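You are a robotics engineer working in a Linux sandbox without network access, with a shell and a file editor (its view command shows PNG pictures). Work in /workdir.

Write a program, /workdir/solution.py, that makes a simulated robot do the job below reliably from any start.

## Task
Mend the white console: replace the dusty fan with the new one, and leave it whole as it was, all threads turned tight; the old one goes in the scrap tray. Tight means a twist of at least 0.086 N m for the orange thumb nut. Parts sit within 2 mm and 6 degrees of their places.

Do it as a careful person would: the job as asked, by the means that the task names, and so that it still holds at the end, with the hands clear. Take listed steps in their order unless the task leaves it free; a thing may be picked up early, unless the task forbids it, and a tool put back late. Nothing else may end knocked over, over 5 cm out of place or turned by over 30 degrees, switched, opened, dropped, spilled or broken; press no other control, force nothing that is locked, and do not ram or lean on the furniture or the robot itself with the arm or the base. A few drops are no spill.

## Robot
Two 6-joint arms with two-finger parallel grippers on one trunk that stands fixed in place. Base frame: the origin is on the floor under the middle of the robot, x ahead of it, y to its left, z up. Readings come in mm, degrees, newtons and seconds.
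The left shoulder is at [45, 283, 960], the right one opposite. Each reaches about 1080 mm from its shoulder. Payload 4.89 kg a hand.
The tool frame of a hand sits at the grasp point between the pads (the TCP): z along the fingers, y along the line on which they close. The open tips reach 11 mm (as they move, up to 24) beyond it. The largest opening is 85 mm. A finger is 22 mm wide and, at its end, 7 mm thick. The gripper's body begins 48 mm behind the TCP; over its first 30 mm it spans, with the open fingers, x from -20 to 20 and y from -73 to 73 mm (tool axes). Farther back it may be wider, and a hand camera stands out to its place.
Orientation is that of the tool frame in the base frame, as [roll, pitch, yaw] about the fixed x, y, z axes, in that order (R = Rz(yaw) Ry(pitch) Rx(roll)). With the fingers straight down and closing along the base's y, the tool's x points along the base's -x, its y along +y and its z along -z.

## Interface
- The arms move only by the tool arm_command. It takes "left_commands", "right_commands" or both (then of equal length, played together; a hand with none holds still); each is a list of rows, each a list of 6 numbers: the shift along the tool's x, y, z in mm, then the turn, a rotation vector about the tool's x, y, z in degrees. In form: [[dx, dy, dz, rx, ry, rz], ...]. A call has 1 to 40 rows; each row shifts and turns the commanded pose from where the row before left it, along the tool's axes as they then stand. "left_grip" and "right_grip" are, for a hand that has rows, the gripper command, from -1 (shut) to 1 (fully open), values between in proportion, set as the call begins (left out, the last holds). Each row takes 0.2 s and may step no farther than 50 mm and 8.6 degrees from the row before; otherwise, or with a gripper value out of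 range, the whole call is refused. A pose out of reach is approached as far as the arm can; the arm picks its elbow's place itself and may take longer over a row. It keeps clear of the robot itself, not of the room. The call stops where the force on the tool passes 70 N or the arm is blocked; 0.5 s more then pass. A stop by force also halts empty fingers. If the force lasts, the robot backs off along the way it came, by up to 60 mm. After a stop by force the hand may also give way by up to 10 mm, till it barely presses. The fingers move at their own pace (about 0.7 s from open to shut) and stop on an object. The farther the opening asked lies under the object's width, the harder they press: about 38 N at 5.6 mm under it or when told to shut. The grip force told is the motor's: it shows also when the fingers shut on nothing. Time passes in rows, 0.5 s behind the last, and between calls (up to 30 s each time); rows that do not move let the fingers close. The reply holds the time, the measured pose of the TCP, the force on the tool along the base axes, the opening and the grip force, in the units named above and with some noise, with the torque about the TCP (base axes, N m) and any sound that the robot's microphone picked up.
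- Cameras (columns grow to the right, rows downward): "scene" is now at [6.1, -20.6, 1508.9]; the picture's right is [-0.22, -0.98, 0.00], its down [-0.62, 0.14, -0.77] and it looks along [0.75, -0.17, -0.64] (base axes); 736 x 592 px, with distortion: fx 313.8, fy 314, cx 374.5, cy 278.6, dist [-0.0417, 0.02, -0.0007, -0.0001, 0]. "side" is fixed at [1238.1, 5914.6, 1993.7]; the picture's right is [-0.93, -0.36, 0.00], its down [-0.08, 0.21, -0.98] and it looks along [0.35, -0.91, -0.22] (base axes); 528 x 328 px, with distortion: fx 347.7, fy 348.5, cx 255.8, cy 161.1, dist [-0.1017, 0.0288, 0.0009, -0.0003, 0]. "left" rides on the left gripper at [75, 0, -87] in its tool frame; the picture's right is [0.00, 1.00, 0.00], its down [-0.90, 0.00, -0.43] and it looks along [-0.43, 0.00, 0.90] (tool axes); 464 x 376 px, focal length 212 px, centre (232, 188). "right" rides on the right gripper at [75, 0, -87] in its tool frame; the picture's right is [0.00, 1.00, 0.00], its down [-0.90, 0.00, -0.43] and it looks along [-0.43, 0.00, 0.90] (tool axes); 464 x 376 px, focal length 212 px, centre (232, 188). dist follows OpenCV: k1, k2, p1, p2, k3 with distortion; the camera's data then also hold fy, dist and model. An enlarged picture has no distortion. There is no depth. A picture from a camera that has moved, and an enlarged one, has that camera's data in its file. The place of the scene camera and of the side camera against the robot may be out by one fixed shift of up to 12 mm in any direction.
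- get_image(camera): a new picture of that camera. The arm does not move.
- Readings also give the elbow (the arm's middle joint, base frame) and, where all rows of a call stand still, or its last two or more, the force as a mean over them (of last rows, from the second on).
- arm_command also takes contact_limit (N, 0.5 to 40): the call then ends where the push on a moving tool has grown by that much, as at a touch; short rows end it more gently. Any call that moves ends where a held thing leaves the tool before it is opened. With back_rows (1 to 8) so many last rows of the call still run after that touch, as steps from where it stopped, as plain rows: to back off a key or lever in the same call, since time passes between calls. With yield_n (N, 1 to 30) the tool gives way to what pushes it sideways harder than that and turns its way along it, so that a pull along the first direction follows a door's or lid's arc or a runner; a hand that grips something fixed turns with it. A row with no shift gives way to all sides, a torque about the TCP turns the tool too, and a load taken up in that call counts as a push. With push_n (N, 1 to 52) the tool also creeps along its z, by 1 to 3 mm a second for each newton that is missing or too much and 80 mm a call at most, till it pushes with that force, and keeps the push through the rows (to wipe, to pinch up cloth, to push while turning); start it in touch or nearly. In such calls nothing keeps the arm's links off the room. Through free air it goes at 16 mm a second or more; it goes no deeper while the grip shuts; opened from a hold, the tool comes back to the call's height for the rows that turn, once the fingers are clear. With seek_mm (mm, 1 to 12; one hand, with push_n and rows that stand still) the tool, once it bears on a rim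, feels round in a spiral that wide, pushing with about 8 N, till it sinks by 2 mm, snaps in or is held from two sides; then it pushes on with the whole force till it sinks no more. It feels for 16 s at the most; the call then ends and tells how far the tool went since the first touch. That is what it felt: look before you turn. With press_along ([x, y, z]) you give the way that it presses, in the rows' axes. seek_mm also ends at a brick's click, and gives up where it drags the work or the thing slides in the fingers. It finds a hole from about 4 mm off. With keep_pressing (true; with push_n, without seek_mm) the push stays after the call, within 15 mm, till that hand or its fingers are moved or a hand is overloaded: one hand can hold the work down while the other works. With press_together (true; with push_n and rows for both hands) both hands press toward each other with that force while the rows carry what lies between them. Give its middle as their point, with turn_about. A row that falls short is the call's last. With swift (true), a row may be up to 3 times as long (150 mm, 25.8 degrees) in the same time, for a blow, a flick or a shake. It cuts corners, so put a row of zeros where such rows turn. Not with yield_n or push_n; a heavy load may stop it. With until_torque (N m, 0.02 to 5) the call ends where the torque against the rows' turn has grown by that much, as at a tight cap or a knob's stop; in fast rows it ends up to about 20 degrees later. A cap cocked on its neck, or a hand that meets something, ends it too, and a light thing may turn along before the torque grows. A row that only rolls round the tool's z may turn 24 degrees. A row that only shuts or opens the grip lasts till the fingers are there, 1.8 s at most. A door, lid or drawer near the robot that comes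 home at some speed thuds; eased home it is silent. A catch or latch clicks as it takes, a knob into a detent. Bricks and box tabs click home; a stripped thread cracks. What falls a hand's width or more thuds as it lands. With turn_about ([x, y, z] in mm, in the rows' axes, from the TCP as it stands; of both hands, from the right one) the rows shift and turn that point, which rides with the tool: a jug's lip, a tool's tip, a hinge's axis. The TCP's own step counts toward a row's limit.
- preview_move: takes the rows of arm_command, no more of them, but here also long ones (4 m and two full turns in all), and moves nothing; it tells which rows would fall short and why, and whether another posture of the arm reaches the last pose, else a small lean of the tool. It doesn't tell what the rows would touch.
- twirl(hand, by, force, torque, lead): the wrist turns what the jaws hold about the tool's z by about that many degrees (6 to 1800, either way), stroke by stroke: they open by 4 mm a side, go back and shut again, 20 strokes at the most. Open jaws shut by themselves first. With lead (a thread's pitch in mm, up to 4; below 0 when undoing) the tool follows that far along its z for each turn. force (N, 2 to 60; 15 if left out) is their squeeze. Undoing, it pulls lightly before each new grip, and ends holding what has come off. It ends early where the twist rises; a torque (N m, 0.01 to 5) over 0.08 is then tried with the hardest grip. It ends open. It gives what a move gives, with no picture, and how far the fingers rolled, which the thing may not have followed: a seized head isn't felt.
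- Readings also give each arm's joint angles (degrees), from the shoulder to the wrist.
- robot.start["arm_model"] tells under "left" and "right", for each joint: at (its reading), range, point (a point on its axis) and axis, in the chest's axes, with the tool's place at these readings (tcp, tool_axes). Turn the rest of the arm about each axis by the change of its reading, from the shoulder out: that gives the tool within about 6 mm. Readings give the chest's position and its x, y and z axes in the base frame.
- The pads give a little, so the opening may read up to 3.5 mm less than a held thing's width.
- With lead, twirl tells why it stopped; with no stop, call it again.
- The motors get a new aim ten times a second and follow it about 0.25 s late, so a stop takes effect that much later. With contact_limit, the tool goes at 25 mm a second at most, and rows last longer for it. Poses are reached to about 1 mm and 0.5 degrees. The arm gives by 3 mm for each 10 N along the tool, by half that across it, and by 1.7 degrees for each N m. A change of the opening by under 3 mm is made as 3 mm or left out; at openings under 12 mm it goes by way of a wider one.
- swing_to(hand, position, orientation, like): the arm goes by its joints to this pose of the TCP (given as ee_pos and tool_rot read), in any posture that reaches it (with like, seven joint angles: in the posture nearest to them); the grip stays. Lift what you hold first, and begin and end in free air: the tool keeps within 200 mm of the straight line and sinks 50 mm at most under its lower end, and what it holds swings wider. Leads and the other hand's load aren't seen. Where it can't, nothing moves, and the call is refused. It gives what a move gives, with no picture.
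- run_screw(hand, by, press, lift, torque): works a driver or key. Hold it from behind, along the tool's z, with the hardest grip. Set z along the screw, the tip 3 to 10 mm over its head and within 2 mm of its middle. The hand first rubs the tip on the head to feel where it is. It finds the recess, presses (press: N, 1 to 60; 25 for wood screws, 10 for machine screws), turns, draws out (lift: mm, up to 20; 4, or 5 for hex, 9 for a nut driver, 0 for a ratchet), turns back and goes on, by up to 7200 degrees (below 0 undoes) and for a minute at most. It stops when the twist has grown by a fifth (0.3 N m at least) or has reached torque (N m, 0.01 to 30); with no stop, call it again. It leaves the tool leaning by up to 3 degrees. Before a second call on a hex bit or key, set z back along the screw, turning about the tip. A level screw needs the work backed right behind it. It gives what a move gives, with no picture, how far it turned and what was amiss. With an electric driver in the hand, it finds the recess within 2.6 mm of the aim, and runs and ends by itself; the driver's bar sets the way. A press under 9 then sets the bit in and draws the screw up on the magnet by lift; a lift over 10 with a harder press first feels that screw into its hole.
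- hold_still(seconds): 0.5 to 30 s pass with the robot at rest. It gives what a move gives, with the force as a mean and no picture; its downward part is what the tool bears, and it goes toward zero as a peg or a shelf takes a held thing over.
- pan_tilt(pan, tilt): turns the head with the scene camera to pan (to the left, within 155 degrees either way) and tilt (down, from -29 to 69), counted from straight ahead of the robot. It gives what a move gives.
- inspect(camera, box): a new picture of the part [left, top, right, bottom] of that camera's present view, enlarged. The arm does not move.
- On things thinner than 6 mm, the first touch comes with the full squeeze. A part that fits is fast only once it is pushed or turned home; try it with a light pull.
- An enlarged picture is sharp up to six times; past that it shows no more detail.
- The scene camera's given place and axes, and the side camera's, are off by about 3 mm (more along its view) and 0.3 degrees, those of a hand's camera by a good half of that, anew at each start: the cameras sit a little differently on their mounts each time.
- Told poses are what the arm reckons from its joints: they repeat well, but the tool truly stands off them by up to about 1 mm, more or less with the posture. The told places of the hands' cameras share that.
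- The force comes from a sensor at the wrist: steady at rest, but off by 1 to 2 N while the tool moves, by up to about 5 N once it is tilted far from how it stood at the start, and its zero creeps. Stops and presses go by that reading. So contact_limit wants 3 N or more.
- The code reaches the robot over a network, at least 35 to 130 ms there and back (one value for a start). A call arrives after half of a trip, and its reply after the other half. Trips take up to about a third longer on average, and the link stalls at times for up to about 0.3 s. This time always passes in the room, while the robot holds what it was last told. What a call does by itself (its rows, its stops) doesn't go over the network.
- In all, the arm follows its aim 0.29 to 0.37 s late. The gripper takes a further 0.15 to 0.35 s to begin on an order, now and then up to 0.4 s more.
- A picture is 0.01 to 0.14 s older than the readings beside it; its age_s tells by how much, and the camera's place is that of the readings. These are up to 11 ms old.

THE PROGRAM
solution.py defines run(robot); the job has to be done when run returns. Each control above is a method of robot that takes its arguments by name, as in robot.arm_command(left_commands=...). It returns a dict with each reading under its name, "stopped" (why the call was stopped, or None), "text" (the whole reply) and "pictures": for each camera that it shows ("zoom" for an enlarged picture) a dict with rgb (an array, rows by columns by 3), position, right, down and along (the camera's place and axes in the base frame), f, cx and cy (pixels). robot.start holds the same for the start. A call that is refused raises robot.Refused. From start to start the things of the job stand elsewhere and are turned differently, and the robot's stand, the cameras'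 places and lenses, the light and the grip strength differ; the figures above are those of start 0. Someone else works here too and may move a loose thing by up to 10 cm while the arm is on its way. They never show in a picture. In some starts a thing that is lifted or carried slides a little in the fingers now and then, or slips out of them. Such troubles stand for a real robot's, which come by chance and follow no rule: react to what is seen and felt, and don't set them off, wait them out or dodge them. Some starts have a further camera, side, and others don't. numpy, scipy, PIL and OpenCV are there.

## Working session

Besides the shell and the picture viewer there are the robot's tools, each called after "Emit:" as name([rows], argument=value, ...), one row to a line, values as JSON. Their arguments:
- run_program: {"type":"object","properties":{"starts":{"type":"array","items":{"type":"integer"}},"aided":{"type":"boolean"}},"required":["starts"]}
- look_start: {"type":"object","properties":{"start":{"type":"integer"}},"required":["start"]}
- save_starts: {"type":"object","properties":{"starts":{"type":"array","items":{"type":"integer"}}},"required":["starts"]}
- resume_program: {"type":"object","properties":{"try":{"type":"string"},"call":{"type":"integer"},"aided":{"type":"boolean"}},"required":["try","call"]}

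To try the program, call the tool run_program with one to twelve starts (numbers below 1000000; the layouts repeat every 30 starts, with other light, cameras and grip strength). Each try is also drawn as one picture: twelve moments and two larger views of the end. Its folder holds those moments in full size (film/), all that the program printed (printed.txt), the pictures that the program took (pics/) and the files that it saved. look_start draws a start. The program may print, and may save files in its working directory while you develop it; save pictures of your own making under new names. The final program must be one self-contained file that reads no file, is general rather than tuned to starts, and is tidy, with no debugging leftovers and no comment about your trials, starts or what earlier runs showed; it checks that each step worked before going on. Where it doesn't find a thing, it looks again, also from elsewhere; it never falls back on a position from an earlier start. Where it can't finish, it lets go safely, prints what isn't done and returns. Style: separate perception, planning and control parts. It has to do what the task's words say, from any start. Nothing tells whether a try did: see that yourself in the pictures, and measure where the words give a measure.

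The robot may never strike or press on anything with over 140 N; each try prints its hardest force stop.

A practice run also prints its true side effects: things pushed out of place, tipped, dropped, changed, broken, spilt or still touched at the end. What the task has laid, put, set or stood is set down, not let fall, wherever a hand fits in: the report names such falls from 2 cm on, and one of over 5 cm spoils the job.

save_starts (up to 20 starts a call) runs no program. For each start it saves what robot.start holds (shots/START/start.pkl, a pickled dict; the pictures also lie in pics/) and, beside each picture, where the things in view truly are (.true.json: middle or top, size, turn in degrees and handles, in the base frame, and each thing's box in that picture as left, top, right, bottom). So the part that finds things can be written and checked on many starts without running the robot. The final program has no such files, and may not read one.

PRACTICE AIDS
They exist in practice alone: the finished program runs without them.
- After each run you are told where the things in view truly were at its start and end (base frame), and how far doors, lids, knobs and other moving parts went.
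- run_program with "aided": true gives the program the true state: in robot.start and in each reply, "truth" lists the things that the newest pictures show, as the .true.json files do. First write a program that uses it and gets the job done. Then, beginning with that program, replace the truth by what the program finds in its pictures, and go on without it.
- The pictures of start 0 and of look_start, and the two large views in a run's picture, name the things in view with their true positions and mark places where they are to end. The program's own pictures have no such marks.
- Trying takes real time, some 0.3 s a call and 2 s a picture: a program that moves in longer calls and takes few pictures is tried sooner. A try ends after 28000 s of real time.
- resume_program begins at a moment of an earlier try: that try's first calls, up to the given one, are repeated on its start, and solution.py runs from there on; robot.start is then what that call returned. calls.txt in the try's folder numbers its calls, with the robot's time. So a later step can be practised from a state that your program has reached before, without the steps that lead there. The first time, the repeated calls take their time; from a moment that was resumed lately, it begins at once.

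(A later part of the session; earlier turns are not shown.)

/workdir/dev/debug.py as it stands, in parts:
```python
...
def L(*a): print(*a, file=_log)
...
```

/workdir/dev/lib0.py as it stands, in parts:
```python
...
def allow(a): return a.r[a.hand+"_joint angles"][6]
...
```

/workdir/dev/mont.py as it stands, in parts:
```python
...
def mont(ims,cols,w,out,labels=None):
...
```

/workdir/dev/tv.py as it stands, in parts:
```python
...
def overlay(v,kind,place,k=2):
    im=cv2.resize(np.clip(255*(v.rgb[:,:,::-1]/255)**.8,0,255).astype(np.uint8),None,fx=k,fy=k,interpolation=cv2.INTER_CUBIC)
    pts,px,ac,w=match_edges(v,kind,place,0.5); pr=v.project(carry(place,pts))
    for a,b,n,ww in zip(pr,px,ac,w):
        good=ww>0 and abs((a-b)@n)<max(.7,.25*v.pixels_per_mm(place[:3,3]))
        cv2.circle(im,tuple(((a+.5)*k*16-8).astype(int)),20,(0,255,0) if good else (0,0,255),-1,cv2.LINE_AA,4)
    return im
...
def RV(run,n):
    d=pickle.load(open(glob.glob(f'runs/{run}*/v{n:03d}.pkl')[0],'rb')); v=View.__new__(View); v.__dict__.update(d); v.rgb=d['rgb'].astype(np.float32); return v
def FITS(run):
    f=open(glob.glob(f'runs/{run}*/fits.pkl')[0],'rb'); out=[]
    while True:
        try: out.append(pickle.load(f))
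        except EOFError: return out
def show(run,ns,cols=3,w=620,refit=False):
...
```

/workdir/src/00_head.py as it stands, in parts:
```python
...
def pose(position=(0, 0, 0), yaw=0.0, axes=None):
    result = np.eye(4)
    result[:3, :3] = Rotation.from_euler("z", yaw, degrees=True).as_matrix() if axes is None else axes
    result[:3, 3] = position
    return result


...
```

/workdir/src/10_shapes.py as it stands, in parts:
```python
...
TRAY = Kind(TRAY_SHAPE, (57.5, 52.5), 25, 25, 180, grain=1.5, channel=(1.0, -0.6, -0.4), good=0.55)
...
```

Emit:
run_program(starts=[0,1,5,7,8,11,12,17,18,21,22,26], aided=true)

```text
start 0: the program ran to its end; ended at 391 s after 221 calls; force stops 0; side effects: none; picture: runs/032_start0/film.png
truly, at the start (base frame, mm): new fan middle [489.0, -18.0, 757.0], turned -169.0 degrees; fan hatch middle [711.0, -110.0, 821.0], turned -45.0 degrees; scrap top [626.0, 110.0, 754.0], turned -45.0 degrees; yellow small plug middle [534.0, 252.0, 749.0], turned 135.0 degrees; blue flat plug middle [512.0, 285.0, 749.0], turned 135.0 degrees; purple small plug middle [478.0, 304.0, 749.0], turned 135.0 degrees; scrap tray middle [626.0, 110.0, 762.0], turned -45.0 degrees; red flat plug middle [457.0, 337.0, 749.0], turned 135.0 degrees; yellow lead middle [633.0, 352.0, 747.0]; blue lead middle [614.0, 386.0, 747.0]; purple lead middle [578.0, 404.0, 747.0]; green small plug middle [423.0, 357.0, 749.0], turned 135.0 degrees; lead mat middle [582.0, 408.0, 742.0], turned -45.0 degrees; red lead middle [559.0, 438.0, 747.0]; white console middle [711.0, -110.0, 784.0], turned -45.0 degrees; green lead middle [523.0, 457.0, 747.0]
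truly, at the end (base frame, mm): new fan middle [489.0, -19.0, 757.0], turned -169.0 degrees; fan guard middle [926.0, -212.0, 755.0], turned -45.0 degrees; dust filter middle [418.0, 200.0, 747.0], turned -45.0 degrees; orange thumb nut middle [523.0, 46.0, 755.0], turned -77.0 degrees; orange thumb nut middle [567.0, 35.0, 755.0], turned -69.0 degrees; fan hatch middle [867.0, -316.0, 759.0], turned -45.0 degrees; dusty fan middle [490.0, 94.0, 757.0], turned -45.0 degrees; scrap top [626.0, 110.0, 754.0], turned -45.0 degrees; scrap tray middle [626.0, 110.0, 762.0], turned -45.0 degrees; yellow small plug middle [534.0, 252.0, 749.0], turned 135.0 degrees; blue flat plug middle [512.0, 285.0, 749.0], turned 135.0 degrees; purple small plug middle [478.0, 304.0, 749.0], turned 135.0 degrees; red flat plug middle [457.0, 337.0, 749.0], turned 135.0 degrees; green small plug middle [423.0, 357.0, 749.0], turned 135.0 degrees; white console middle [711.0, -110.0, 784.0], turned -45.0 degrees; yellow lead middle [633.0, 352.0, 747.0]
Setback: the dusty fan did not come to lie on the tray's floor.
Setback: the dusty fan did not come to lie on the tray's floor.
Setback: the dusty fan did not come to lie on the tray's floor.
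Setback: the dusty fan did not come to lie on the tray's floor.
Setback: the dusty fan did not come to lie on the tray's floor.
Setback: the dusty fan did not come to lie on the tray's floor.
Setback: the dusty fan did not come to lie on the tray's floor.
Stopped: the dusty fan did not come to lie on the tray's floor. Not done: put the dusty fan in the scrap tray; fit the new fan; fit the guard; fit the second nut; fit the first nut; fit the dust filter; fit the hatch; check the work.
time 391.3 calls 221 views 45

start 1: the program ran to its end; ended at 749 s after 420 calls; force stops 0; side effects: none; picture: runs/032_start1/film.png
truly, at the start (base frame, mm): new fan middle [520.0, 100.0, 757.0], turned -12.0 degrees; fan hatch middle [781.0, -39.0, 821.0], turned -45.0 degrees; scrap top [697.0, 180.0, 754.0], turned -45.0 degrees; white console middle [781.0, -39.0, 784.0], turned -45.0 degrees; yellow small plug middle [604.0, 323.0, 749.0], turned 135.0 degrees; blue flat plug middle [583.0, 355.0, 749.0], turned 135.0 degrees; purple small plug middle [549.0, 375.0, 749.0], turned 135.0 degrees; console work board middle [803.0, -18.0, 749.0], turned -45.0 degrees; red flat plug middle [528.0, 408.0, 749.0], turned 135.0 degrees; scrap tray middle [697.0, 180.0, 762.0], turned -45.0 degrees; green small plug middle [494.0, 428.0, 749.0], turned 135.0 degrees
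truly, at the end (base frame, mm): new fan middle [782.0, -39.0, 783.0], turned -45.0 degrees; fan hatch middle [781.0, -39.0, 821.0], turned -45.0 degrees; dusty fan middle [696.0, 182.0, 761.0], turned -45.0 degrees; scrap top [697.0, 180.0, 754.0], turned -45.0 degrees; white console middle [781.0, -39.0, 784.0], turned -45.0 degrees; console work board middle [803.0, -18.0, 749.0], turned -45.0 degrees; scrap tray middle [697.0, 180.0, 762.0], turned -45.0 degrees; console leaflet middle [1046.0, 231.0, 873.0], turned -29.0 degrees
Setback: the fingers did not get hold of the second nut.
time 748.6 calls 420 views 67

start 5: the program ran to its end; ended at 753 s after 412 calls; force stops 0; side effects: none; picture: runs/032_start5/film.png
truly, at the start (base frame, mm): new fan middle [354.0, -213.0, 757.0], turned -120.0 degrees; fan hatch middle [425.0, -480.0, 821.0], turned -90.0 degrees; scrap top [520.0, -265.0, 754.0], turned -90.0 degrees; white console middle [425.0, -480.0, 784.0], turned -90.0 degrees; yellow small plug middle [556.0, -99.0, 749.0], turned 90.0 degrees; blue flat plug middle [564.0, -61.0, 749.0], turned 90.0 degrees; purple small plug middle [553.0, -23.0, 749.0], turned 90.0 degrees; red flat plug middle [561.0, 15.0, 749.0], turned 90.0 degrees; green small plug middle [552.0, 53.0, 749.0], turned 90.0 degrees; console work board middle [455.0, -480.0, 749.0], turned -90.0 degrees; scrap tray middle [520.0, -265.0, 762.0], turned -90.0 degrees; console leaflet middle [782.0, -436.0, 873.0], turned -96.0 degrees; purple lead middle [694.0, -23.0, 747.0]; yellow lead middle [697.0, -99.0, 747.0]; blue lead middle [707.0, -61.0, 747.0]; lead mat middle [700.0, -23.0, 742.0], turned -90.0 degrees
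truly, at the end (base frame, mm): new fan middle [425.0, -480.0, 783.0], turned -90.0 degrees; fan hatch middle [424.0, -480.0, 821.0], turned -90.0 degrees; dusty fan middle [520.0, -263.0, 761.0], turned -90.0 degrees; scrap top [520.0, -265.0, 754.0], turned -90.0 degrees; white console middle [424.0, -480.0, 784.0], turned -90.0 degrees; console work board middle [455.0, -480.0, 749.0], turned -90.0 degrees; scrap tray middle [520.0, -265.0, 762.0], turned -90.0 degrees; console leaflet middle [782.0, -436.0, 873.0], turned -96.0 degrees
Setback: the fingers did not get hold of the dust filter.
time 753.4 calls 412 views 69

start 7: the program ran to its end; ended at 794 s after 455 calls; force stops 0; side effects: none; picture: runs/032_start7/film.png
truly, at the start (base frame, mm): new fan middle [548.0, 128.0, 757.0], turned 46.0 degrees; fan hatch middle [817.0, -4.0, 821.0], turned -45.0 degrees; scrap top [732.0, 216.0, 754.0], turned -45.0 degrees; yellow small plug middle [640.0, 358.0, 749.0], turned 135.0 degrees; blue flat plug middle [618.0, 391.0, 749.0], turned 135.0 degrees; purple small plug middle [584.0, 410.0, 749.0], turned 135.0 degrees; red flat plug middle [563.0, 443.0, 749.0], turned 135.0 degrees; scrap tray middle [732.0, 216.0, 762.0], turned -45.0 degrees; green small plug middle [529.0, 463.0, 749.0], turned 135.0 degrees; yellow lead middle [739.0, 458.0, 747.0]; blue lead middle [720.0, 492.0, 747.0]; purple lead middle [684.0, 510.0, 747.0]; lead mat middle [688.0, 514.0, 742.0], turned -45.0 degrees; red lead middle [665.0, 544.0, 747.0]; green lead middle [629.0, 563.0, 747.0]; white console middle [817.0, -4.0, 784.0], turned -45.0 degrees
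truly, at the end (base frame, mm): new fan middle [817.0, -4.0, 783.0], turned 45.0 degrees; fan hatch middle [817.0, -4.0, 821.0], turned -45.0 degrees; dusty fan middle [722.0, 208.0, 761.0], turned 45.0 degrees; scrap top [732.0, 216.0, 754.0], turned -45.0 degrees; white console middle [817.0, -4.0, 784.0], turned -45.0 degrees; console work board middle [838.0, 18.0, 749.0], turned -45.0 degrees; scrap tray middle [732.0, 216.0, 762.0], turned -45.0 degrees; console leaflet middle [1012.0, 252.0, 873.0], turned -40.0 degrees
Setback: the dust filter slipped out of the fingers.
Setback: the dust filter does not go into its seat.
time 794.3 calls 455 views 67

start 8: the program ran to its end; ended at 790 s after 425 calls; force stops 0; side effects: none; picture: runs/032_start8/film.png
truly, at the start (base frame, mm): new fan middle [636.0, -23.0, 757.0], turned -161.0 degrees; fan hatch middle [852.0, -110.0, 821.0], turned -45.0 degrees; scrap top [708.0, 88.0, 754.0], turned 164.0 degrees; purple small plug middle [619.0, 304.0, 749.0], turned 135.0 degrees; yellow small plug middle [675.0, 252.0, 749.0], turned 135.0 degrees; blue flat plug middle [654.0, 285.0, 749.0], turned 135.0 degrees; scrap tray middle [708.0, 88.0, 762.0], turned 164.0 degrees; red flat plug middle [599.0, 337.0, 749.0], turned 135.0 degrees; green small plug middle [565.0, 357.0, 749.0], turned 135.0 degrees; purple lead middle [719.0, 404.0, 747.0]; yellow lead middle [775.0, 352.0, 747.0]; lead mat middle [723.0, 408.0, 742.0], turned -45.0 degrees; blue lead middle [755.0, 386.0, 747.0]
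truly, at the end (base frame, mm): new fan middle [852.0, -109.0, 783.0], turned -135.0 degrees; fan hatch middle [852.0, -110.0, 821.0], turned -45.0 degrees; dusty fan middle [706.0, 89.0, 761.0], turned -105.0 degrees; scrap top [708.0, 88.0, 754.0], turned 164.0 degrees; white console middle [852.0, -110.0, 784.0], turned -45.0 degrees; console work board middle [873.0, -88.0, 749.0], turned -45.0 degrees; scrap tray middle [708.0, 88.0, 762.0], turned 164.0 degrees; console leaflet middle [1047.0, 156.0, 873.0], turned -49.0 degrees
Setback: the guard slipped out of the fingers.
Setback: the fingers did not get hold of the dust filter.
time 790.3 calls 425 views 72

start 11: the program ran to its end; ended at 730 s after 386 calls; force stops 0; side effects: none; picture: runs/032_start11/film.png
truly, at the start (base frame, mm): new fan middle [550.0, 141.0, 757.0], turned -13.0 degrees; fan hatch middle [746.0, 67.0, 821.0], turned -45.0 degrees; scrap top [661.0, 286.0, 754.0], turned -45.0 degrees; scrap tray middle [661.0, 286.0, 762.0], turned -45.0 degrees; yellow small plug middle [569.0, 429.0, 749.0], turned 135.0 degrees; blue flat plug middle [548.0, 461.0, 749.0], turned 135.0 degrees; purple small plug middle [513.0, 481.0, 749.0], turned 135.0 degrees; yellow lead middle [669.0, 529.0, 747.0]; red flat plug middle [493.0, 514.0, 749.0], turned 135.0 degrees; blue lead middle [649.0, 563.0, 747.0]; purple lead middle [613.0, 580.0, 747.0]; green small plug middle [459.0, 534.0, 749.0], turned 135.0 degrees; console leaflet middle [925.0, 408.0, 873.0], turned -36.0 degrees; white console middle [746.0, 67.0, 784.0], turned -45.0 degrees; lead mat middle [617.0, 585.0, 742.0], turned -45.0 degrees; red lead middle [594.0, 615.0, 747.0]
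truly, at the end (base frame, mm): new fan middle [746.0, 68.0, 783.0], turned -45.0 degrees; fan hatch middle [746.0, 67.0, 821.0], turned -45.0 degrees; dusty fan middle [652.0, 279.0, 761.0], turned 45.0 degrees; scrap top [661.0, 286.0, 754.0], turned -45.0 degrees; white console middle [746.0, 67.0, 784.0], turned -45.0 degrees; console work board middle [767.0, 88.0, 749.0], turned -45.0 degrees; scrap tray middle [661.0, 286.0, 762.0], turned -45.0 degrees; green small plug middle [459.0, 534.0, 749.0], turned 135.0 degrees; console leaflet middle [925.0, 408.0, 873.0], turned -36.0 degrees; red flat plug middle [493.0, 514.0, 749.0], turned 135.0 degrees; green lead middle [559.0, 634.0, 747.0]; purple small plug middle [513.0, 481.0, 749.0], turned 135.0 degrees; red lead middle [594.0, 615.0, 747.0]
Setback: the new fan slipped out of the fingers.
time 730.0 calls 386 views 64

start 12: the program ran to its end; ended at 692 s after 371 calls; force stops 0; side effects: none; picture: runs/032_start12/film.png
truly, at the start (base frame, mm): new fan middle [612.0, 101.0, 757.0], turned 15.0 degrees; fan hatch middle [852.0, -39.0, 821.0], turned -45.0 degrees; scrap top [767.0, 180.0, 754.0], turned -45.0 degrees; purple small plug middle [619.0, 375.0, 749.0], turned 135.0 degrees; blue flat plug middle [654.0, 355.0, 749.0], turned 135.0 degrees; yellow small plug middle [675.0, 323.0, 749.0], turned 135.0 degrees; red flat plug middle [599.0, 408.0, 749.0], turned 135.0 degrees; green small plug middle [565.0, 428.0, 749.0], turned 135.0 degrees; scrap tray middle [767.0, 180.0, 762.0], turned -45.0 degrees
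truly, at the end (base frame, mm): new fan middle [853.0, -39.0, 783.0], turned 45.0 degrees; fan hatch middle [852.0, -39.0, 821.0], turned -45.0 degrees; dusty fan middle [758.0, 172.0, 761.0], turned -135.0 degrees; scrap top [767.0, 180.0, 754.0], turned -45.0 degrees; white console middle [852.0, -39.0, 784.0], turned -45.0 degrees; console work board middle [873.0, -18.0, 749.0], turned -45.0 degrees; scrap tray middle [767.0, 180.0, 762.0], turned -45.0 degrees; console leaflet middle [1037.0, 275.0, 873.0], turned -46.0 degrees
time 692.3 calls 371 views 60

start 17: the program ran to its end; ended at 707 s after 390 calls; force stops 0; side effects: none; picture: runs/032_start17/film.png
truly, at the start (base frame, mm): new fan middle [496.0, 0.0, 756.0], turned 138.0 degrees; fan hatch middle [711.0, -39.0, 821.0], turned -45.0 degrees; scrap top [626.0, 180.0, 754.0], turned -45.0 degrees; scrap tray middle [626.0, 180.0, 762.0], turned -45.0 degrees; yellow small plug middle [534.0, 323.0, 749.0], turned 135.0 degrees; blue flat plug middle [512.0, 355.0, 749.0], turned 135.0 degrees; white console middle [711.0, -39.0, 784.0], turned -45.0 degrees; purple small plug middle [478.0, 375.0, 749.0], turned 135.0 degrees; red flat plug middle [457.0, 408.0, 749.0], turned 135.0 degrees; green small plug middle [423.0, 428.0, 749.0], turned 135.0 degrees; yellow lead middle [633.0, 423.0, 747.0]; console work board middle [732.0, -18.0, 749.0], turned -45.0 degrees; blue lead middle [614.0, 457.0, 747.0]
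truly, at the end (base frame, mm): new fan middle [711.0, -39.0, 783.0], turned -135.0 degrees; fan hatch middle [711.0, -39.0, 821.0], turned -45.0 degrees; dusty fan middle [624.0, 182.0, 761.0], turned -45.0 degrees; scrap top [626.0, 180.0, 754.0], turned -45.0 degrees; white console middle [711.0, -39.0, 784.0], turned -45.0 degrees; console work board middle [732.0, -18.0, 749.0], turned -45.0 degrees; scrap tray middle [626.0, 180.0, 762.0], turned -45.0 degrees; console leaflet middle [919.0, 295.0, 873.0], turned -40.0 degrees; green lead middle [523.0, 528.0, 747.0]
time 706.9 calls 390 views 61

start 18: the program ran to its end; ended at 779 s after 386 calls; force stops 0; side effects: none; picture: runs/032_start18/film.png
truly, at the start (base frame, mm): new fan middle [311.0, -298.0, 757.0], turned -33.0 degrees; fan hatch middle [425.0, -530.0, 821.0], turned -90.0 degrees; scrap top [520.0, -315.0, 754.0], turned -90.0 degrees; white console middle [425.0, -530.0, 784.0], turned -90.0 degrees; console work board middle [455.0, -530.0, 749.0], turned -90.0 degrees; purple small plug middle [553.0, -73.0, 749.0], turned 90.0 degrees; red flat plug middle [562.0, -35.0, 749.0], turned 90.0 degrees; blue flat plug middle [564.0, -111.0, 749.0], turned 90.0 degrees; green small plug middle [552.0, 3.0, 749.0], turned 90.0 degrees; yellow small plug middle [556.0, -149.0, 749.0], turned 90.0 degrees; scrap tray middle [520.0, -315.0, 762.0], turned -90.0 degrees
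truly, at the end (base frame, mm): new fan middle [424.0, -531.0, 783.0], turned 0.0 degrees; fan hatch middle [424.0, -530.0, 821.0], turned -90.0 degrees; dusty fan middle [520.0, -315.0, 761.0], turned -90.0 degrees; scrap top [520.0, -315.0, 754.0], turned -90.0 degrees; white console middle [424.0, -530.0, 784.0], turned -90.0 degrees; console work board middle [455.0, -530.0, 749.0], turned -90.0 degrees; scrap tray middle [520.0, -315.0, 762.0], turned -90.0 degrees; console leaflet middle [744.0, -430.0, 873.0], turned -96.0 degrees
time 779.1 calls 386 views 61

start 21: the program ran to its end; ended at 787 s after 409 calls; force stops 1, the hardest at 70 N; side effects: none; picture: runs/032_start21/film.png
truly, at the start (base frame, mm): new fan middle [319.0, -246.0, 757.0], turned -38.0 degrees; fan hatch middle [425.0, -480.0, 821.0], turned -90.0 degrees; scrap top [520.0, -265.0, 754.0], turned -90.0 degrees; blue flat plug middle [564.0, -61.0, 749.0], turned 90.0 degrees; purple small plug middle [553.0, -23.0, 749.0], turned 90.0 degrees; yellow small plug middle [556.0, -99.0, 749.0], turned 90.0 degrees; red flat plug middle [562.0, 15.0, 749.0], turned 90.0 degrees; green small plug middle [552.0, 53.0, 749.0], turned 90.0 degrees; purple lead middle [694.0, -23.0, 747.0]; yellow lead middle [697.0, -99.0, 747.0]; blue lead middle [707.0, -61.0, 747.0]; lead mat middle [700.0, -23.0, 742.0], turned -90.0 degrees; red lead middle [705.0, 15.0, 747.0]; green lead middle [693.0, 53.0, 747.0]; white console middle [425.0, -480.0, 784.0], turned -90.0 degrees; scrap tray middle [520.0, -265.0, 762.0], turned -90.0 degrees
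truly, at the end (base frame, mm): fan hatch middle [425.0, -480.0, 821.0], turned -90.0 degrees; dusty fan middle [521.0, -263.0, 761.0], turned -90.0 degrees; scrap top [520.0, -265.0, 754.0], turned -90.0 degrees; white console middle [425.0, -480.0, 784.0], turned -90.0 degrees; console work board middle [455.0, -480.0, 749.0], turned -90.0 degrees; scrap tray middle [520.0, -265.0, 762.0], turned -90.0 degrees; console leaflet middle [793.0, -420.0, 873.0], turned -105.0 degrees
Setback: the first nut does not go onto its stud.
time 787.3 calls 409 views 64

start 22: the program ran to its end; ended at 722 s after 406 calls; force stops 0; side effects: none; picture: runs/032_start22/film.png
truly, at the start (base frame, mm): new fan middle [324.0, -269.0, 757.0], turned -3.0 degrees; fan hatch middle [425.0, -530.0, 821.0], turned -90.0 degrees; scrap top [447.0, -289.0, 754.0], turned 131.0 degrees; white console middle [425.0, -530.0, 784.0], turned -90.0 degrees; console work board middle [455.0, -530.0, 749.0], turned -90.0 degrees; purple small plug middle [553.0, -73.0, 749.0], turned 90.0 degrees; red flat plug middle [562.0, -35.0, 749.0], turned 90.0 degrees; green small plug middle [552.0, 3.0, 749.0], turned 90.0 degrees; blue flat plug middle [564.0, -111.0, 749.0], turned 90.0 degrees; yellow small plug middle [556.0, -149.0, 749.0], turned 90.0 degrees; purple lead middle [694.0, -73.0, 747.0]; green lead middle [693.0, 3.0, 747.0]; scrap tray middle [447.0, -289.0, 762.0], turned 131.0 degrees; red lead middle [705.0, -35.0, 747.0]; lead mat middle [700.0, -73.0, 742.0], turned -90.0 degrees; blue lead middle [707.0, -111.0, 747.0]
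truly, at the end (base frame, mm): new fan middle [424.0, -530.0, 783.0], turned -89.0 degrees; fan hatch middle [424.0, -529.0, 821.0], turned -90.0 degrees; dusty fan middle [445.0, -287.0, 761.0], turned -138.0 degrees; scrap top [447.0, -289.0, 754.0], turned 131.0 degrees; white console middle [424.0, -529.0, 784.0], turned -90.0 degrees; console work board middle [455.0, -530.0, 749.0], turned -90.0 degrees; scrap tray middle [447.0, -289.0, 762.0], turned 131.0 degrees; console leaflet middle [815.0, -459.0, 873.0], turned -90.0 degrees
Setback: the fingers did not get hold of the second nut.
time 722.1 calls 406 views 68

start 26: the program ran to its end; ended at 937 s after 612 calls; force stops 0; side effects: none; picture: runs/032_start26/film.png
truly, at the start (base frame, mm): new fan middle [475.0, -59.0, 755.0], turned 145.0 degrees; fan hatch middle [746.0, -145.0, 821.0], turned -45.0 degrees; scrap top [575.0, 47.0, 754.0], turned -151.0 degrees; yellow small plug middle [569.0, 217.0, 749.0], turned 135.0 degrees; blue flat plug middle [548.0, 249.0, 749.0], turned 135.0 degrees; scrap tray middle [575.0, 47.0, 762.0], turned -151.0 degrees; purple small plug middle [513.0, 269.0, 749.0], turned 135.0 degrees; red flat plug middle [493.0, 302.0, 749.0], turned 135.0 degrees; green small plug middle [459.0, 322.0, 749.0], turned 135.0 degrees; yellow lead middle [669.0, 317.0, 747.0]; blue lead middle [649.0, 351.0, 747.0]; purple lead middle [613.0, 368.0, 747.0]; lead mat middle [617.0, 373.0, 742.0], turned -45.0 degrees; red lead middle [594.0, 403.0, 747.0]; green lead middle [559.0, 422.0, 747.0]
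truly, at the end (base frame, mm): new fan middle [747.0, -145.0, 788.0], turned -135.0 degrees; fan guard middle [747.0, -144.0, 800.0], turned -45.0 degrees; dust filter middle [419.0, 132.0, 747.0], turned -45.0 degrees; orange thumb nut middle [585.0, -79.0, 755.0], turned -70.0 degrees; orange thumb nut middle [782.0, -145.0, 804.0], turned -95.0 degrees; fan hatch middle [901.0, -351.0, 759.0], turned -45.0 degrees; dusty fan middle [574.0, 47.0, 761.0], turned -61.0 degrees; scrap top [575.0, 48.0, 754.0], turned -151.0 degrees; white console middle [747.0, -145.0, 788.0], turned -45.0 degrees; console work board middle [767.0, -124.0, 749.0], turned -45.0 degrees; scrap tray middle [575.0, 48.0, 762.0], turned -151.0 degrees; console leaflet middle [987.0, 136.0, 873.0], turned -40.0 degrees
Setback: the second nut does not go onto its stud.
Setback: the second nut binds on its thread.
Setback: something is in the way of the fingers at the second nut.
Setback: something is in the way of the fingers at the second nut.
Setback: something is in the way of the fingers at the second nut.
Setback: something is in the way of the fingers at the second nut.
Setback: something is in the way of the fingers at the second nut.
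Stopped: something is in the way of the fingers at the second nut. Not done: fit the second nut; fit the first nut; fit the dust filter; fit the hatch; check the work.
time 937.1 calls 612 views 64
```

```bash
cd /workdir && cat > dev/fl <<'EOF'
#!/bin/sh
# fl RUNDIR from-line to-line [width]
sed -e "s/ right joints allow[^]]*\]//; s/ left joints allow[^]]*\]//" /workdir/runs/$1/log.txt | sed -n "$2,$3p" | grep -v "view [0-9]" | cut -c1-${4:-190}
EOF
chmod +x dev/fl; grep -n "^scrap\|^!!" runs/032_start0/log.txt | head; n=$(grep -n "^scrap" runs/032_start0/log.txt | head -1 | cut -d: -f1); dev/fl 032_start0 $n $((n+75)) 200
```

```text
264:scrap  t274 #139
305:!! scrap Mishap the dusty fan did not come to lie on the tray's floor
306:scrap  t301 #157
331:!! scrap Mishap the dusty fan did not come to lie on the tray's floor
332:scrap  t312 #165
356:!! scrap Mishap the dusty fan did not come to lie on the tray's floor
357:scrap  t324 #173
380:!! scrap Mishap the dusty fan did not come to lie on the tray's floor
381:scrap  t335 #181
402:!! scrap Mishap the dusty fan did not come to lie on the tray's floor
scrap  t274 #139
take dusty fan t274 #139
  #140 t275  n2 {} [223.72  80.    49.14] y-0.11 t0.54 j50 F [0.4, -0.5, -0.8] Tz 0.01 w 29.2 0.1 
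  #141 t277  n5 {'t_grip': 1.0} [-0.02  0.69 50.02] y-0.21 t0.21 j60 F [0.6, -0.8, -0.2] Tz 0.0 w 85.3 0.1 
    fit v18 CONSOLE [-0.56  0.   -0.02] y0.01 t0.01 vs guess [-0.56  0.   -0.02 -0.   -0.01  0.01] q [0.99] seen 0.96 0.0s
    fit v19 FAN [  0.06  -0.07 -41.34] y0.00 t0.11 vs guess [ 0.06 -0.07  0.66 -0.07  0.08  0.  ] q [0.95, 0.28, 0.17] seen 0.78 0.0s
close_on dusty fan t277 #143
  #144 t279  n1 {'t_grip': 0.67} [ 0.7  -0.03 49.95] y0.28 t0.22 j59 F [0.6, -1.0, -0.7] Tz 0.01 w 71.1 0.0 
  #145 t283  n14 {'_limit': 6} [ 0.32 -0.33 -2.05] y-0.22 t0.33 j60 F [0.1, -0.2, -0.3] Tz 0.01 w 71.1 0.0 
  #146 t284  n5 {'_limit': 6} [  0.15  -0.47 -18.35] y-0.22 t0.33 j60 F [0.7, -0.3, -0.5] Tz 0.02 w 71.1 0.1 
  #147 t286  n1 {'t_grip': 0.45} [  0.15  -0.47 -18.35] y-0.22 t0.33 j60 F [0.8, -0.3, -0.1] Tz 0.02 w 61.2 0.0 
  #148 t288  n1 {'t_grip': -1.0} [  0.15  -0.33 -18.05] y-0.22 t0.33 j60 F [0.5, -0.3, 0.0] Tz 0.01 w 59.8 38.0 
      TRUE dusty fan [ -1.09  -0.69 -40.95] y-0.02 t0.10 tilt 0 {}
    held [-0.13  0.   -0.49  0.    0.2   0.  ]
  #149 t290  n8 {'_limit': 25.0} [ 0.06 -0.46 10.45] y-0.22 t0.33 j60 F [-0.2, -0.9, -1.2] Tz 0.0 w 59.8 37.9 
      TRUE dusty fan [ -1.04  -0.68 -11.95] y-0.02 t0.10 tilt 0 {}
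  #150 t291  n1 {} [ 0.34 -0.1  49.65] y-0.22 t0.43 j60 F [0.6, -0.7, -1.3] Tz 0.0 w 59.8 37.3 
      TRUE dusty fan [-0.97 -0.67 27.05] y-0.02 t0.10 tilt 0 {}
find scrap tray t291 #150
examine scrap tray t291 #150
  #151 t294  n11 {} [-205.79  176.31   51.37] y90.08 t0.49 j-12 F [-0.1, -0.6, -1.2] Tz 0.0 w 59.8 37.6 
      TRUE dusty fan [-206.68  175.46   28.38] y89.98 t0.10 tilt 1 {}
  #153 t295  n2 {} [-206.1   102.07   51.19] y89.98 t0.21 j-12 F [0.7, -0.4, -0.9] Tz 0.02 w 59.8 37.8 
      TRUE dusty fan [-206.    101.21   28.39] y89.98 t0.10 tilt 0 {}
    fit v20 TRAY [-205.77   95.21  -86.61] y90.00 t0.37 vs guess [-7.01 -0.26 -8.95  0.15 -0.27  0.07] q [0.96, 0.96, 0.96, 0.96] seen 0.77 0.2s
    fit v21 TRAY [-205.44  101.47  -86.01] y89.89 t1.34 vs guess [-0.75 -0.58 -8.35  1.23 -0.12 -0.04] q [0.98, 0.98, 0.98, 0.98] seen 0.52 0.2s
measure_held  t295 #154
      TRUE dusty fan [-206.71  101.92   28.4 ] y89.98 t0.10 tilt 0 {}
    fit v22 FAN [-205.7   101.67   27.45] y90.27 t0.54 vs guess [-0.34 -0.09 -0.34  0.18  0.02  0.25] q [0.93, 0.93, 0.93, 0.93] seen 0.74 0.3s
    held [-0.48 -0.09 -0.83  0.18  0.21  0.25]
set_down  t295 #155
  #156 t299  n11 {} [-204.48  102.54  -28.31] y-0.32 t0.43 j78 F [0.0, -0.3, -0.5] Tz 0.01 w 59.8 37.8 
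      TRUE dusty fan [-205.44  101.9   -50.61] y-0.02 t0.10 tilt 0 {}
  #157 t301  n12 {'_limit': 4.0} [-204.34  102.54  -33.41] y-0.12 t0.43 j78 F [1.1, -0.4, -1.4] Tz 0.0 w 59.8 38.1 stopped in row 4 touch
      TRUE dusty fan [-205.44  101.9   -55.61] y-0.02 t0.10 tilt 0 {}
      TRUE scrap tray [-215.37   96.24  -66.59] y-0.02 t0.10 tilt 0 {}
!! scrap Mishap the dusty fan did not come to lie on the tray's floor
scrap  t301 #157
take dusty fan t301 #157
find scrap tray t301 #157
examine scrap tray t301 #157
  #158 t302  n2 {} [-204.4   102.21   50.59] y-0.12 t0.43 j78 F [0.4, -0.5, -1.7] Tz 0.01 w 59.8 38.1 
      TRUE dusty fan [-205.29  101.92   28.39] y-0.02 t0.10 tilt 0 {}
  #159 t305  n11 {} [-204.59  176.95   50.47] y89.58 t0.13 j-11 F [0.4, -0.8, -0.9] Tz 0.0 w 59.8 37.4 
      TRUE dusty fan [-204.56  176.17   27.37] y89.98 t0.10 tilt 0 {}
  #161 t306  n2 {} [-204.76  101.15   49.99] y89.98 t0.46 j-13 F [1.1, 0.0, -0.9] Tz 0.02 w 59.8 38.1 
      TRUE dusty fan [-205.29  100.51   27.39] y89.98 t0.10 tilt 1 {}
      TRUE dusty fan [-205.3    99.09   27.39] y89.98 t0.10 tilt 1 {}
    fit v23 TRAY [-205.37   96.08  -86.66] y90.31 t0.41 vs guess [-5.42 -0.09 -9.    0.18 -0.32  0.41] q [0.97, 0.97, 0.97, 0.97] seen 0.77 0.2s
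    fit v24 TRAY [-205.57  102.15  -86.27] y90.26 t0.96 vs guess [ 0.66  0.13 -8.62  0.77 -0.4   0.37] q [0.98, 0.98, 0.98, 0.98] seen 0.50 0.2s
measure_held  t306 #162
      TRUE dusty fan [-206.     99.8    27.39] y89.98 t0.10 tilt 1 {}
    fit v25 FAN [-204.96  100.27   26.55] y90.23 t0.68 vs guess [ 0.09  0.   -0.08  0.06 -0.15  0.01] q [0.92, 0.92, 0.92, 0.92] seen 0.74 0.3s
    held [-0.39 -0.09 -0.92  0.24  0.06  0.26]
set_down  t306 #163
  #164 t310  n11 {} [-205.18  102.4   -28.21] y-0.22 t0.10 j78 F [1.1, -0.6, -0.3] Tz 0.03 w 59.8 38.0 
      TRUE dusty fan [-205.44  101.9   -50.61] y-0.02 t0.10 tilt 0 {}
  #165 t312  n12 {'_limit': 4.0} [-205.35  101.83  -40.11] y-0.12 t0.15 j78 F [0.0, -0.3, 0.7] Tz 0.01 w 59.8 38.0 stopped in row 5 touch
      TRUE dusty fan [-206.16  101.19  -62.61] y-0.02 t0.10 tilt 0 {}
!! scrap Mishap the dusty fan did not come to lie on the tray's floor
scrap  t312 #165
take dusty fan t312 #165
find scrap tray t312 #165
examine scrap tray t312 #165
  #166 t313  n2 {} [-205.04  102.7    49.89] y-0.12 t0.15 j78 F [1.1, -0.6, -1.2] Tz -0.01 w 59.8 37.7 
      TRUE dusty fan [-205.29  101.92   27.39] y-0.02 t0.10 tilt 0 {}
  #167 t316  n11 {} [-205.21   26.62   50.21] y-89.52 t0.23 j166 F [0.5, -0.3, -1.1] Tz 0.01 w 59.8 37.9 
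      TRUE dusty fan [-205.32   26.97   27.41] y-89.02 t0.10 tilt 0 {}
```

```bash
cd /workdir && cat dev/tv.py; grep -n "TRAY" runs/032_start0/log.txt | head -8 | cut -c1-200; grep -n "scrap tray" runs/032_start0/log.txt | head -3| cut -c1-300
```

```text
import sys,time,glob,pickle; sys.path.insert(0,'dev')
exec(''.join(open(f).read() for f in sorted(glob.glob('src/[0-9]*.py'))))
from geo import pk,truth; from mont import mont
np.set_printoptions(precision=2,suppress=True,linewidth=170)
def V(tag,d='g18',corr=np.eye(4)):
    p=pk(tag,d); return View(p,camera_pose(p)@corr,pose(p['tcp'],axes=p['R']),p['w'])
def overlay(v,kind,place,k=2):
    im=cv2.resize(np.clip(255*(v.rgb[:,:,::-1]/255)**.8,0,255).astype(np.uint8),None,fx=k,fy=k,interpolation=cv2.INTER_CUBIC)
    pts,px,ac,w=match_edges(v,kind,place,0.5); pr=v.project(carry(place,pts))
    for a,b,n,ww in zip(pr,px,ac,w):
        good=ww>0 and abs((a-b)@n)<max(.7,.25*v.pixels_per_mm(place[:3,3]))
        cv2.circle(im,tuple(((a+.5)*k*16-8).astype(int)),20,(0,255,0) if good else (0,0,255),-1,cv2.LINE_AA,4)
    return im
def S(T): return '%s yaw %.2f tilt %.2f'%(T[:3,3],yaw_of(T),tilt_of(T))
def start_views(s):
    st=pickle.load(open(f'shots/{s}/start.pkl','rb')); out={}
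    for n,p in st['pictures'].items():
        tool=None
        if n in('left','right'): tool=pose(st[n+'_ee_pos'],axes=Rotation.from_euler('xyz',st[n+'_tool_rot'],degrees=True).as_matrix())
        out[n]=View(p,None,tool,85)
    return st,out
def RV(run,n):
    d=pickle.load(open(glob.glob(f'runs/{run}*/v{n:03d}.pkl')[0],'rb')); v=View.__new__(View); v.__dict__.update(d); v.rgb=d['rgb'].astype(np.float32); return v
def FITS(run):
    f=open(glob.glob(f'runs/{run}*/fits.pkl')[0],'rb'); out=[]
    while True:
        try: out.append(pickle.load(f))
        except EOFError: return out
def show(run,ns,cols=3,w=620,refit=False):
    F=FITS(run); ims=[];L=[]
    for n in ns:
        v=RV(run,n); fs=[f for f in F if f[0]==n]
        if not fs: ims.append(np.clip(255*(v.rgb[:,:,::-1]/255)**.8,0,255).astype(np.uint8)); L.append(str(n)); continue
        _,name,gs,a,k,res,scr=fs[-1]; kind=globals()[name]; v.screens=scr; place=res[0][0]; q=res[0][1]
        if refit: f=locate(v,kind,gs,*a,**k)[0]; place,q=f.place,f.quality
        ims.append(overlay(v,kind,place)); L.append('%d %s %.2f'%(n,name,q))
    mont(ims,cols,w,'dev/t.png',L)
30:    fit v4 TRAY [-206.07  101.75  -89.46] y-90.04 t1.22 vs guess [-41.12 102.67 -11.87  -0.88  -1.01 -90.04] q [1.0, 1.0, 1.0, 0.53] seen 1.00 0.4s
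292:    fit v20 TRAY [-205.77   95.21  -86.61] y90.00 t0.37 vs guess [-7.01 -0.26 -8.95  0.15 -0.27  0.07] q [0.96, 0.96, 0.96, 0.96] seen 0.77 0.2s
293:    fit v21 TRAY [-205.44  101.47  -86.01] y89.89 t1.34 vs guess [-0.75 -0.58 -8.35  1.23 -0.12 -0.04] q [0.98, 0.98, 0.98, 0.98] seen 0.52 0.2s
319:    fit v23 TRAY [-205.37   96.08  -86.66] y90.31 t0.41 vs guess [-5.42 -0.09 -9.    0.18 -0.32  0.41] q [0.97, 0.97, 0.97, 0.97] seen 0.77 0.2s
320:    fit v24 TRAY [-205.57  102.15  -86.27] y90.26 t0.96 vs guess [ 0.66  0.13 -8.62  0.77 -0.4   0.37] q [0.98, 0.98, 0.98, 0.98] seen 0.50 0.2s
344:    fit v26 TRAY [-205.38   96.17  -85.85] y-89.63 t0.48 vs guess [ 5.98  0.17 -8.2  -0.38 -0.    0.11] q [0.96, 0.94, 0.94, 0.94] seen 1.00 0.2s
345:    fit v27 TRAY [-205.27   89.84  -86.53] y-89.58 t0.30 vs guess [12.31  0.25 -8.88  0.39  0.12  0.15] q [0.98, 0.93, 0.93, 0.93] seen 0.46 0.2s
369:    fit v29 TRAY [-205.2    96.79  -86.27] y-89.66 t0.10 vs guess [-6.92  0.13 -8.62  0.19 -0.03 -0.08] q [0.99, 0.99, 0.99, 0.99] seen 0.77 0.2s
7:      TRUE scrap tray [626. 110. 750.] y-45.00 t0.00 tilt 0 {}
151:      TRUE scrap tray [-215.91   94.6   -66.69] y0.05 t0.11 tilt 0 {}
284:find scrap tray t291 #150
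```

```bash
cd /workdir && cat > /tmp/s.py <<'EOF'
exec(open('dev/tv.py').read())
show('032_start0/',[4,20,21],3,620) if False else None
F=FITS('032_start0'); ims=[];L=[]
for n in (4,20,21):
    v=RV('032_start0',n); fs=[f for f in F if f[0]==n and f[1]=='TRAY'][-1]
    ims.append(overlay(v,TRAY,fs[5][0][0])); L.append(str(n))
    ims.append(overlay(v,TRAY,pose((626,110,750),-45))); L.append(str(n)+' true')
mont(ims,2,760,'dev/t.png',L)
EOF
python3 /tmp/s.py
```

```text
(no output)
```

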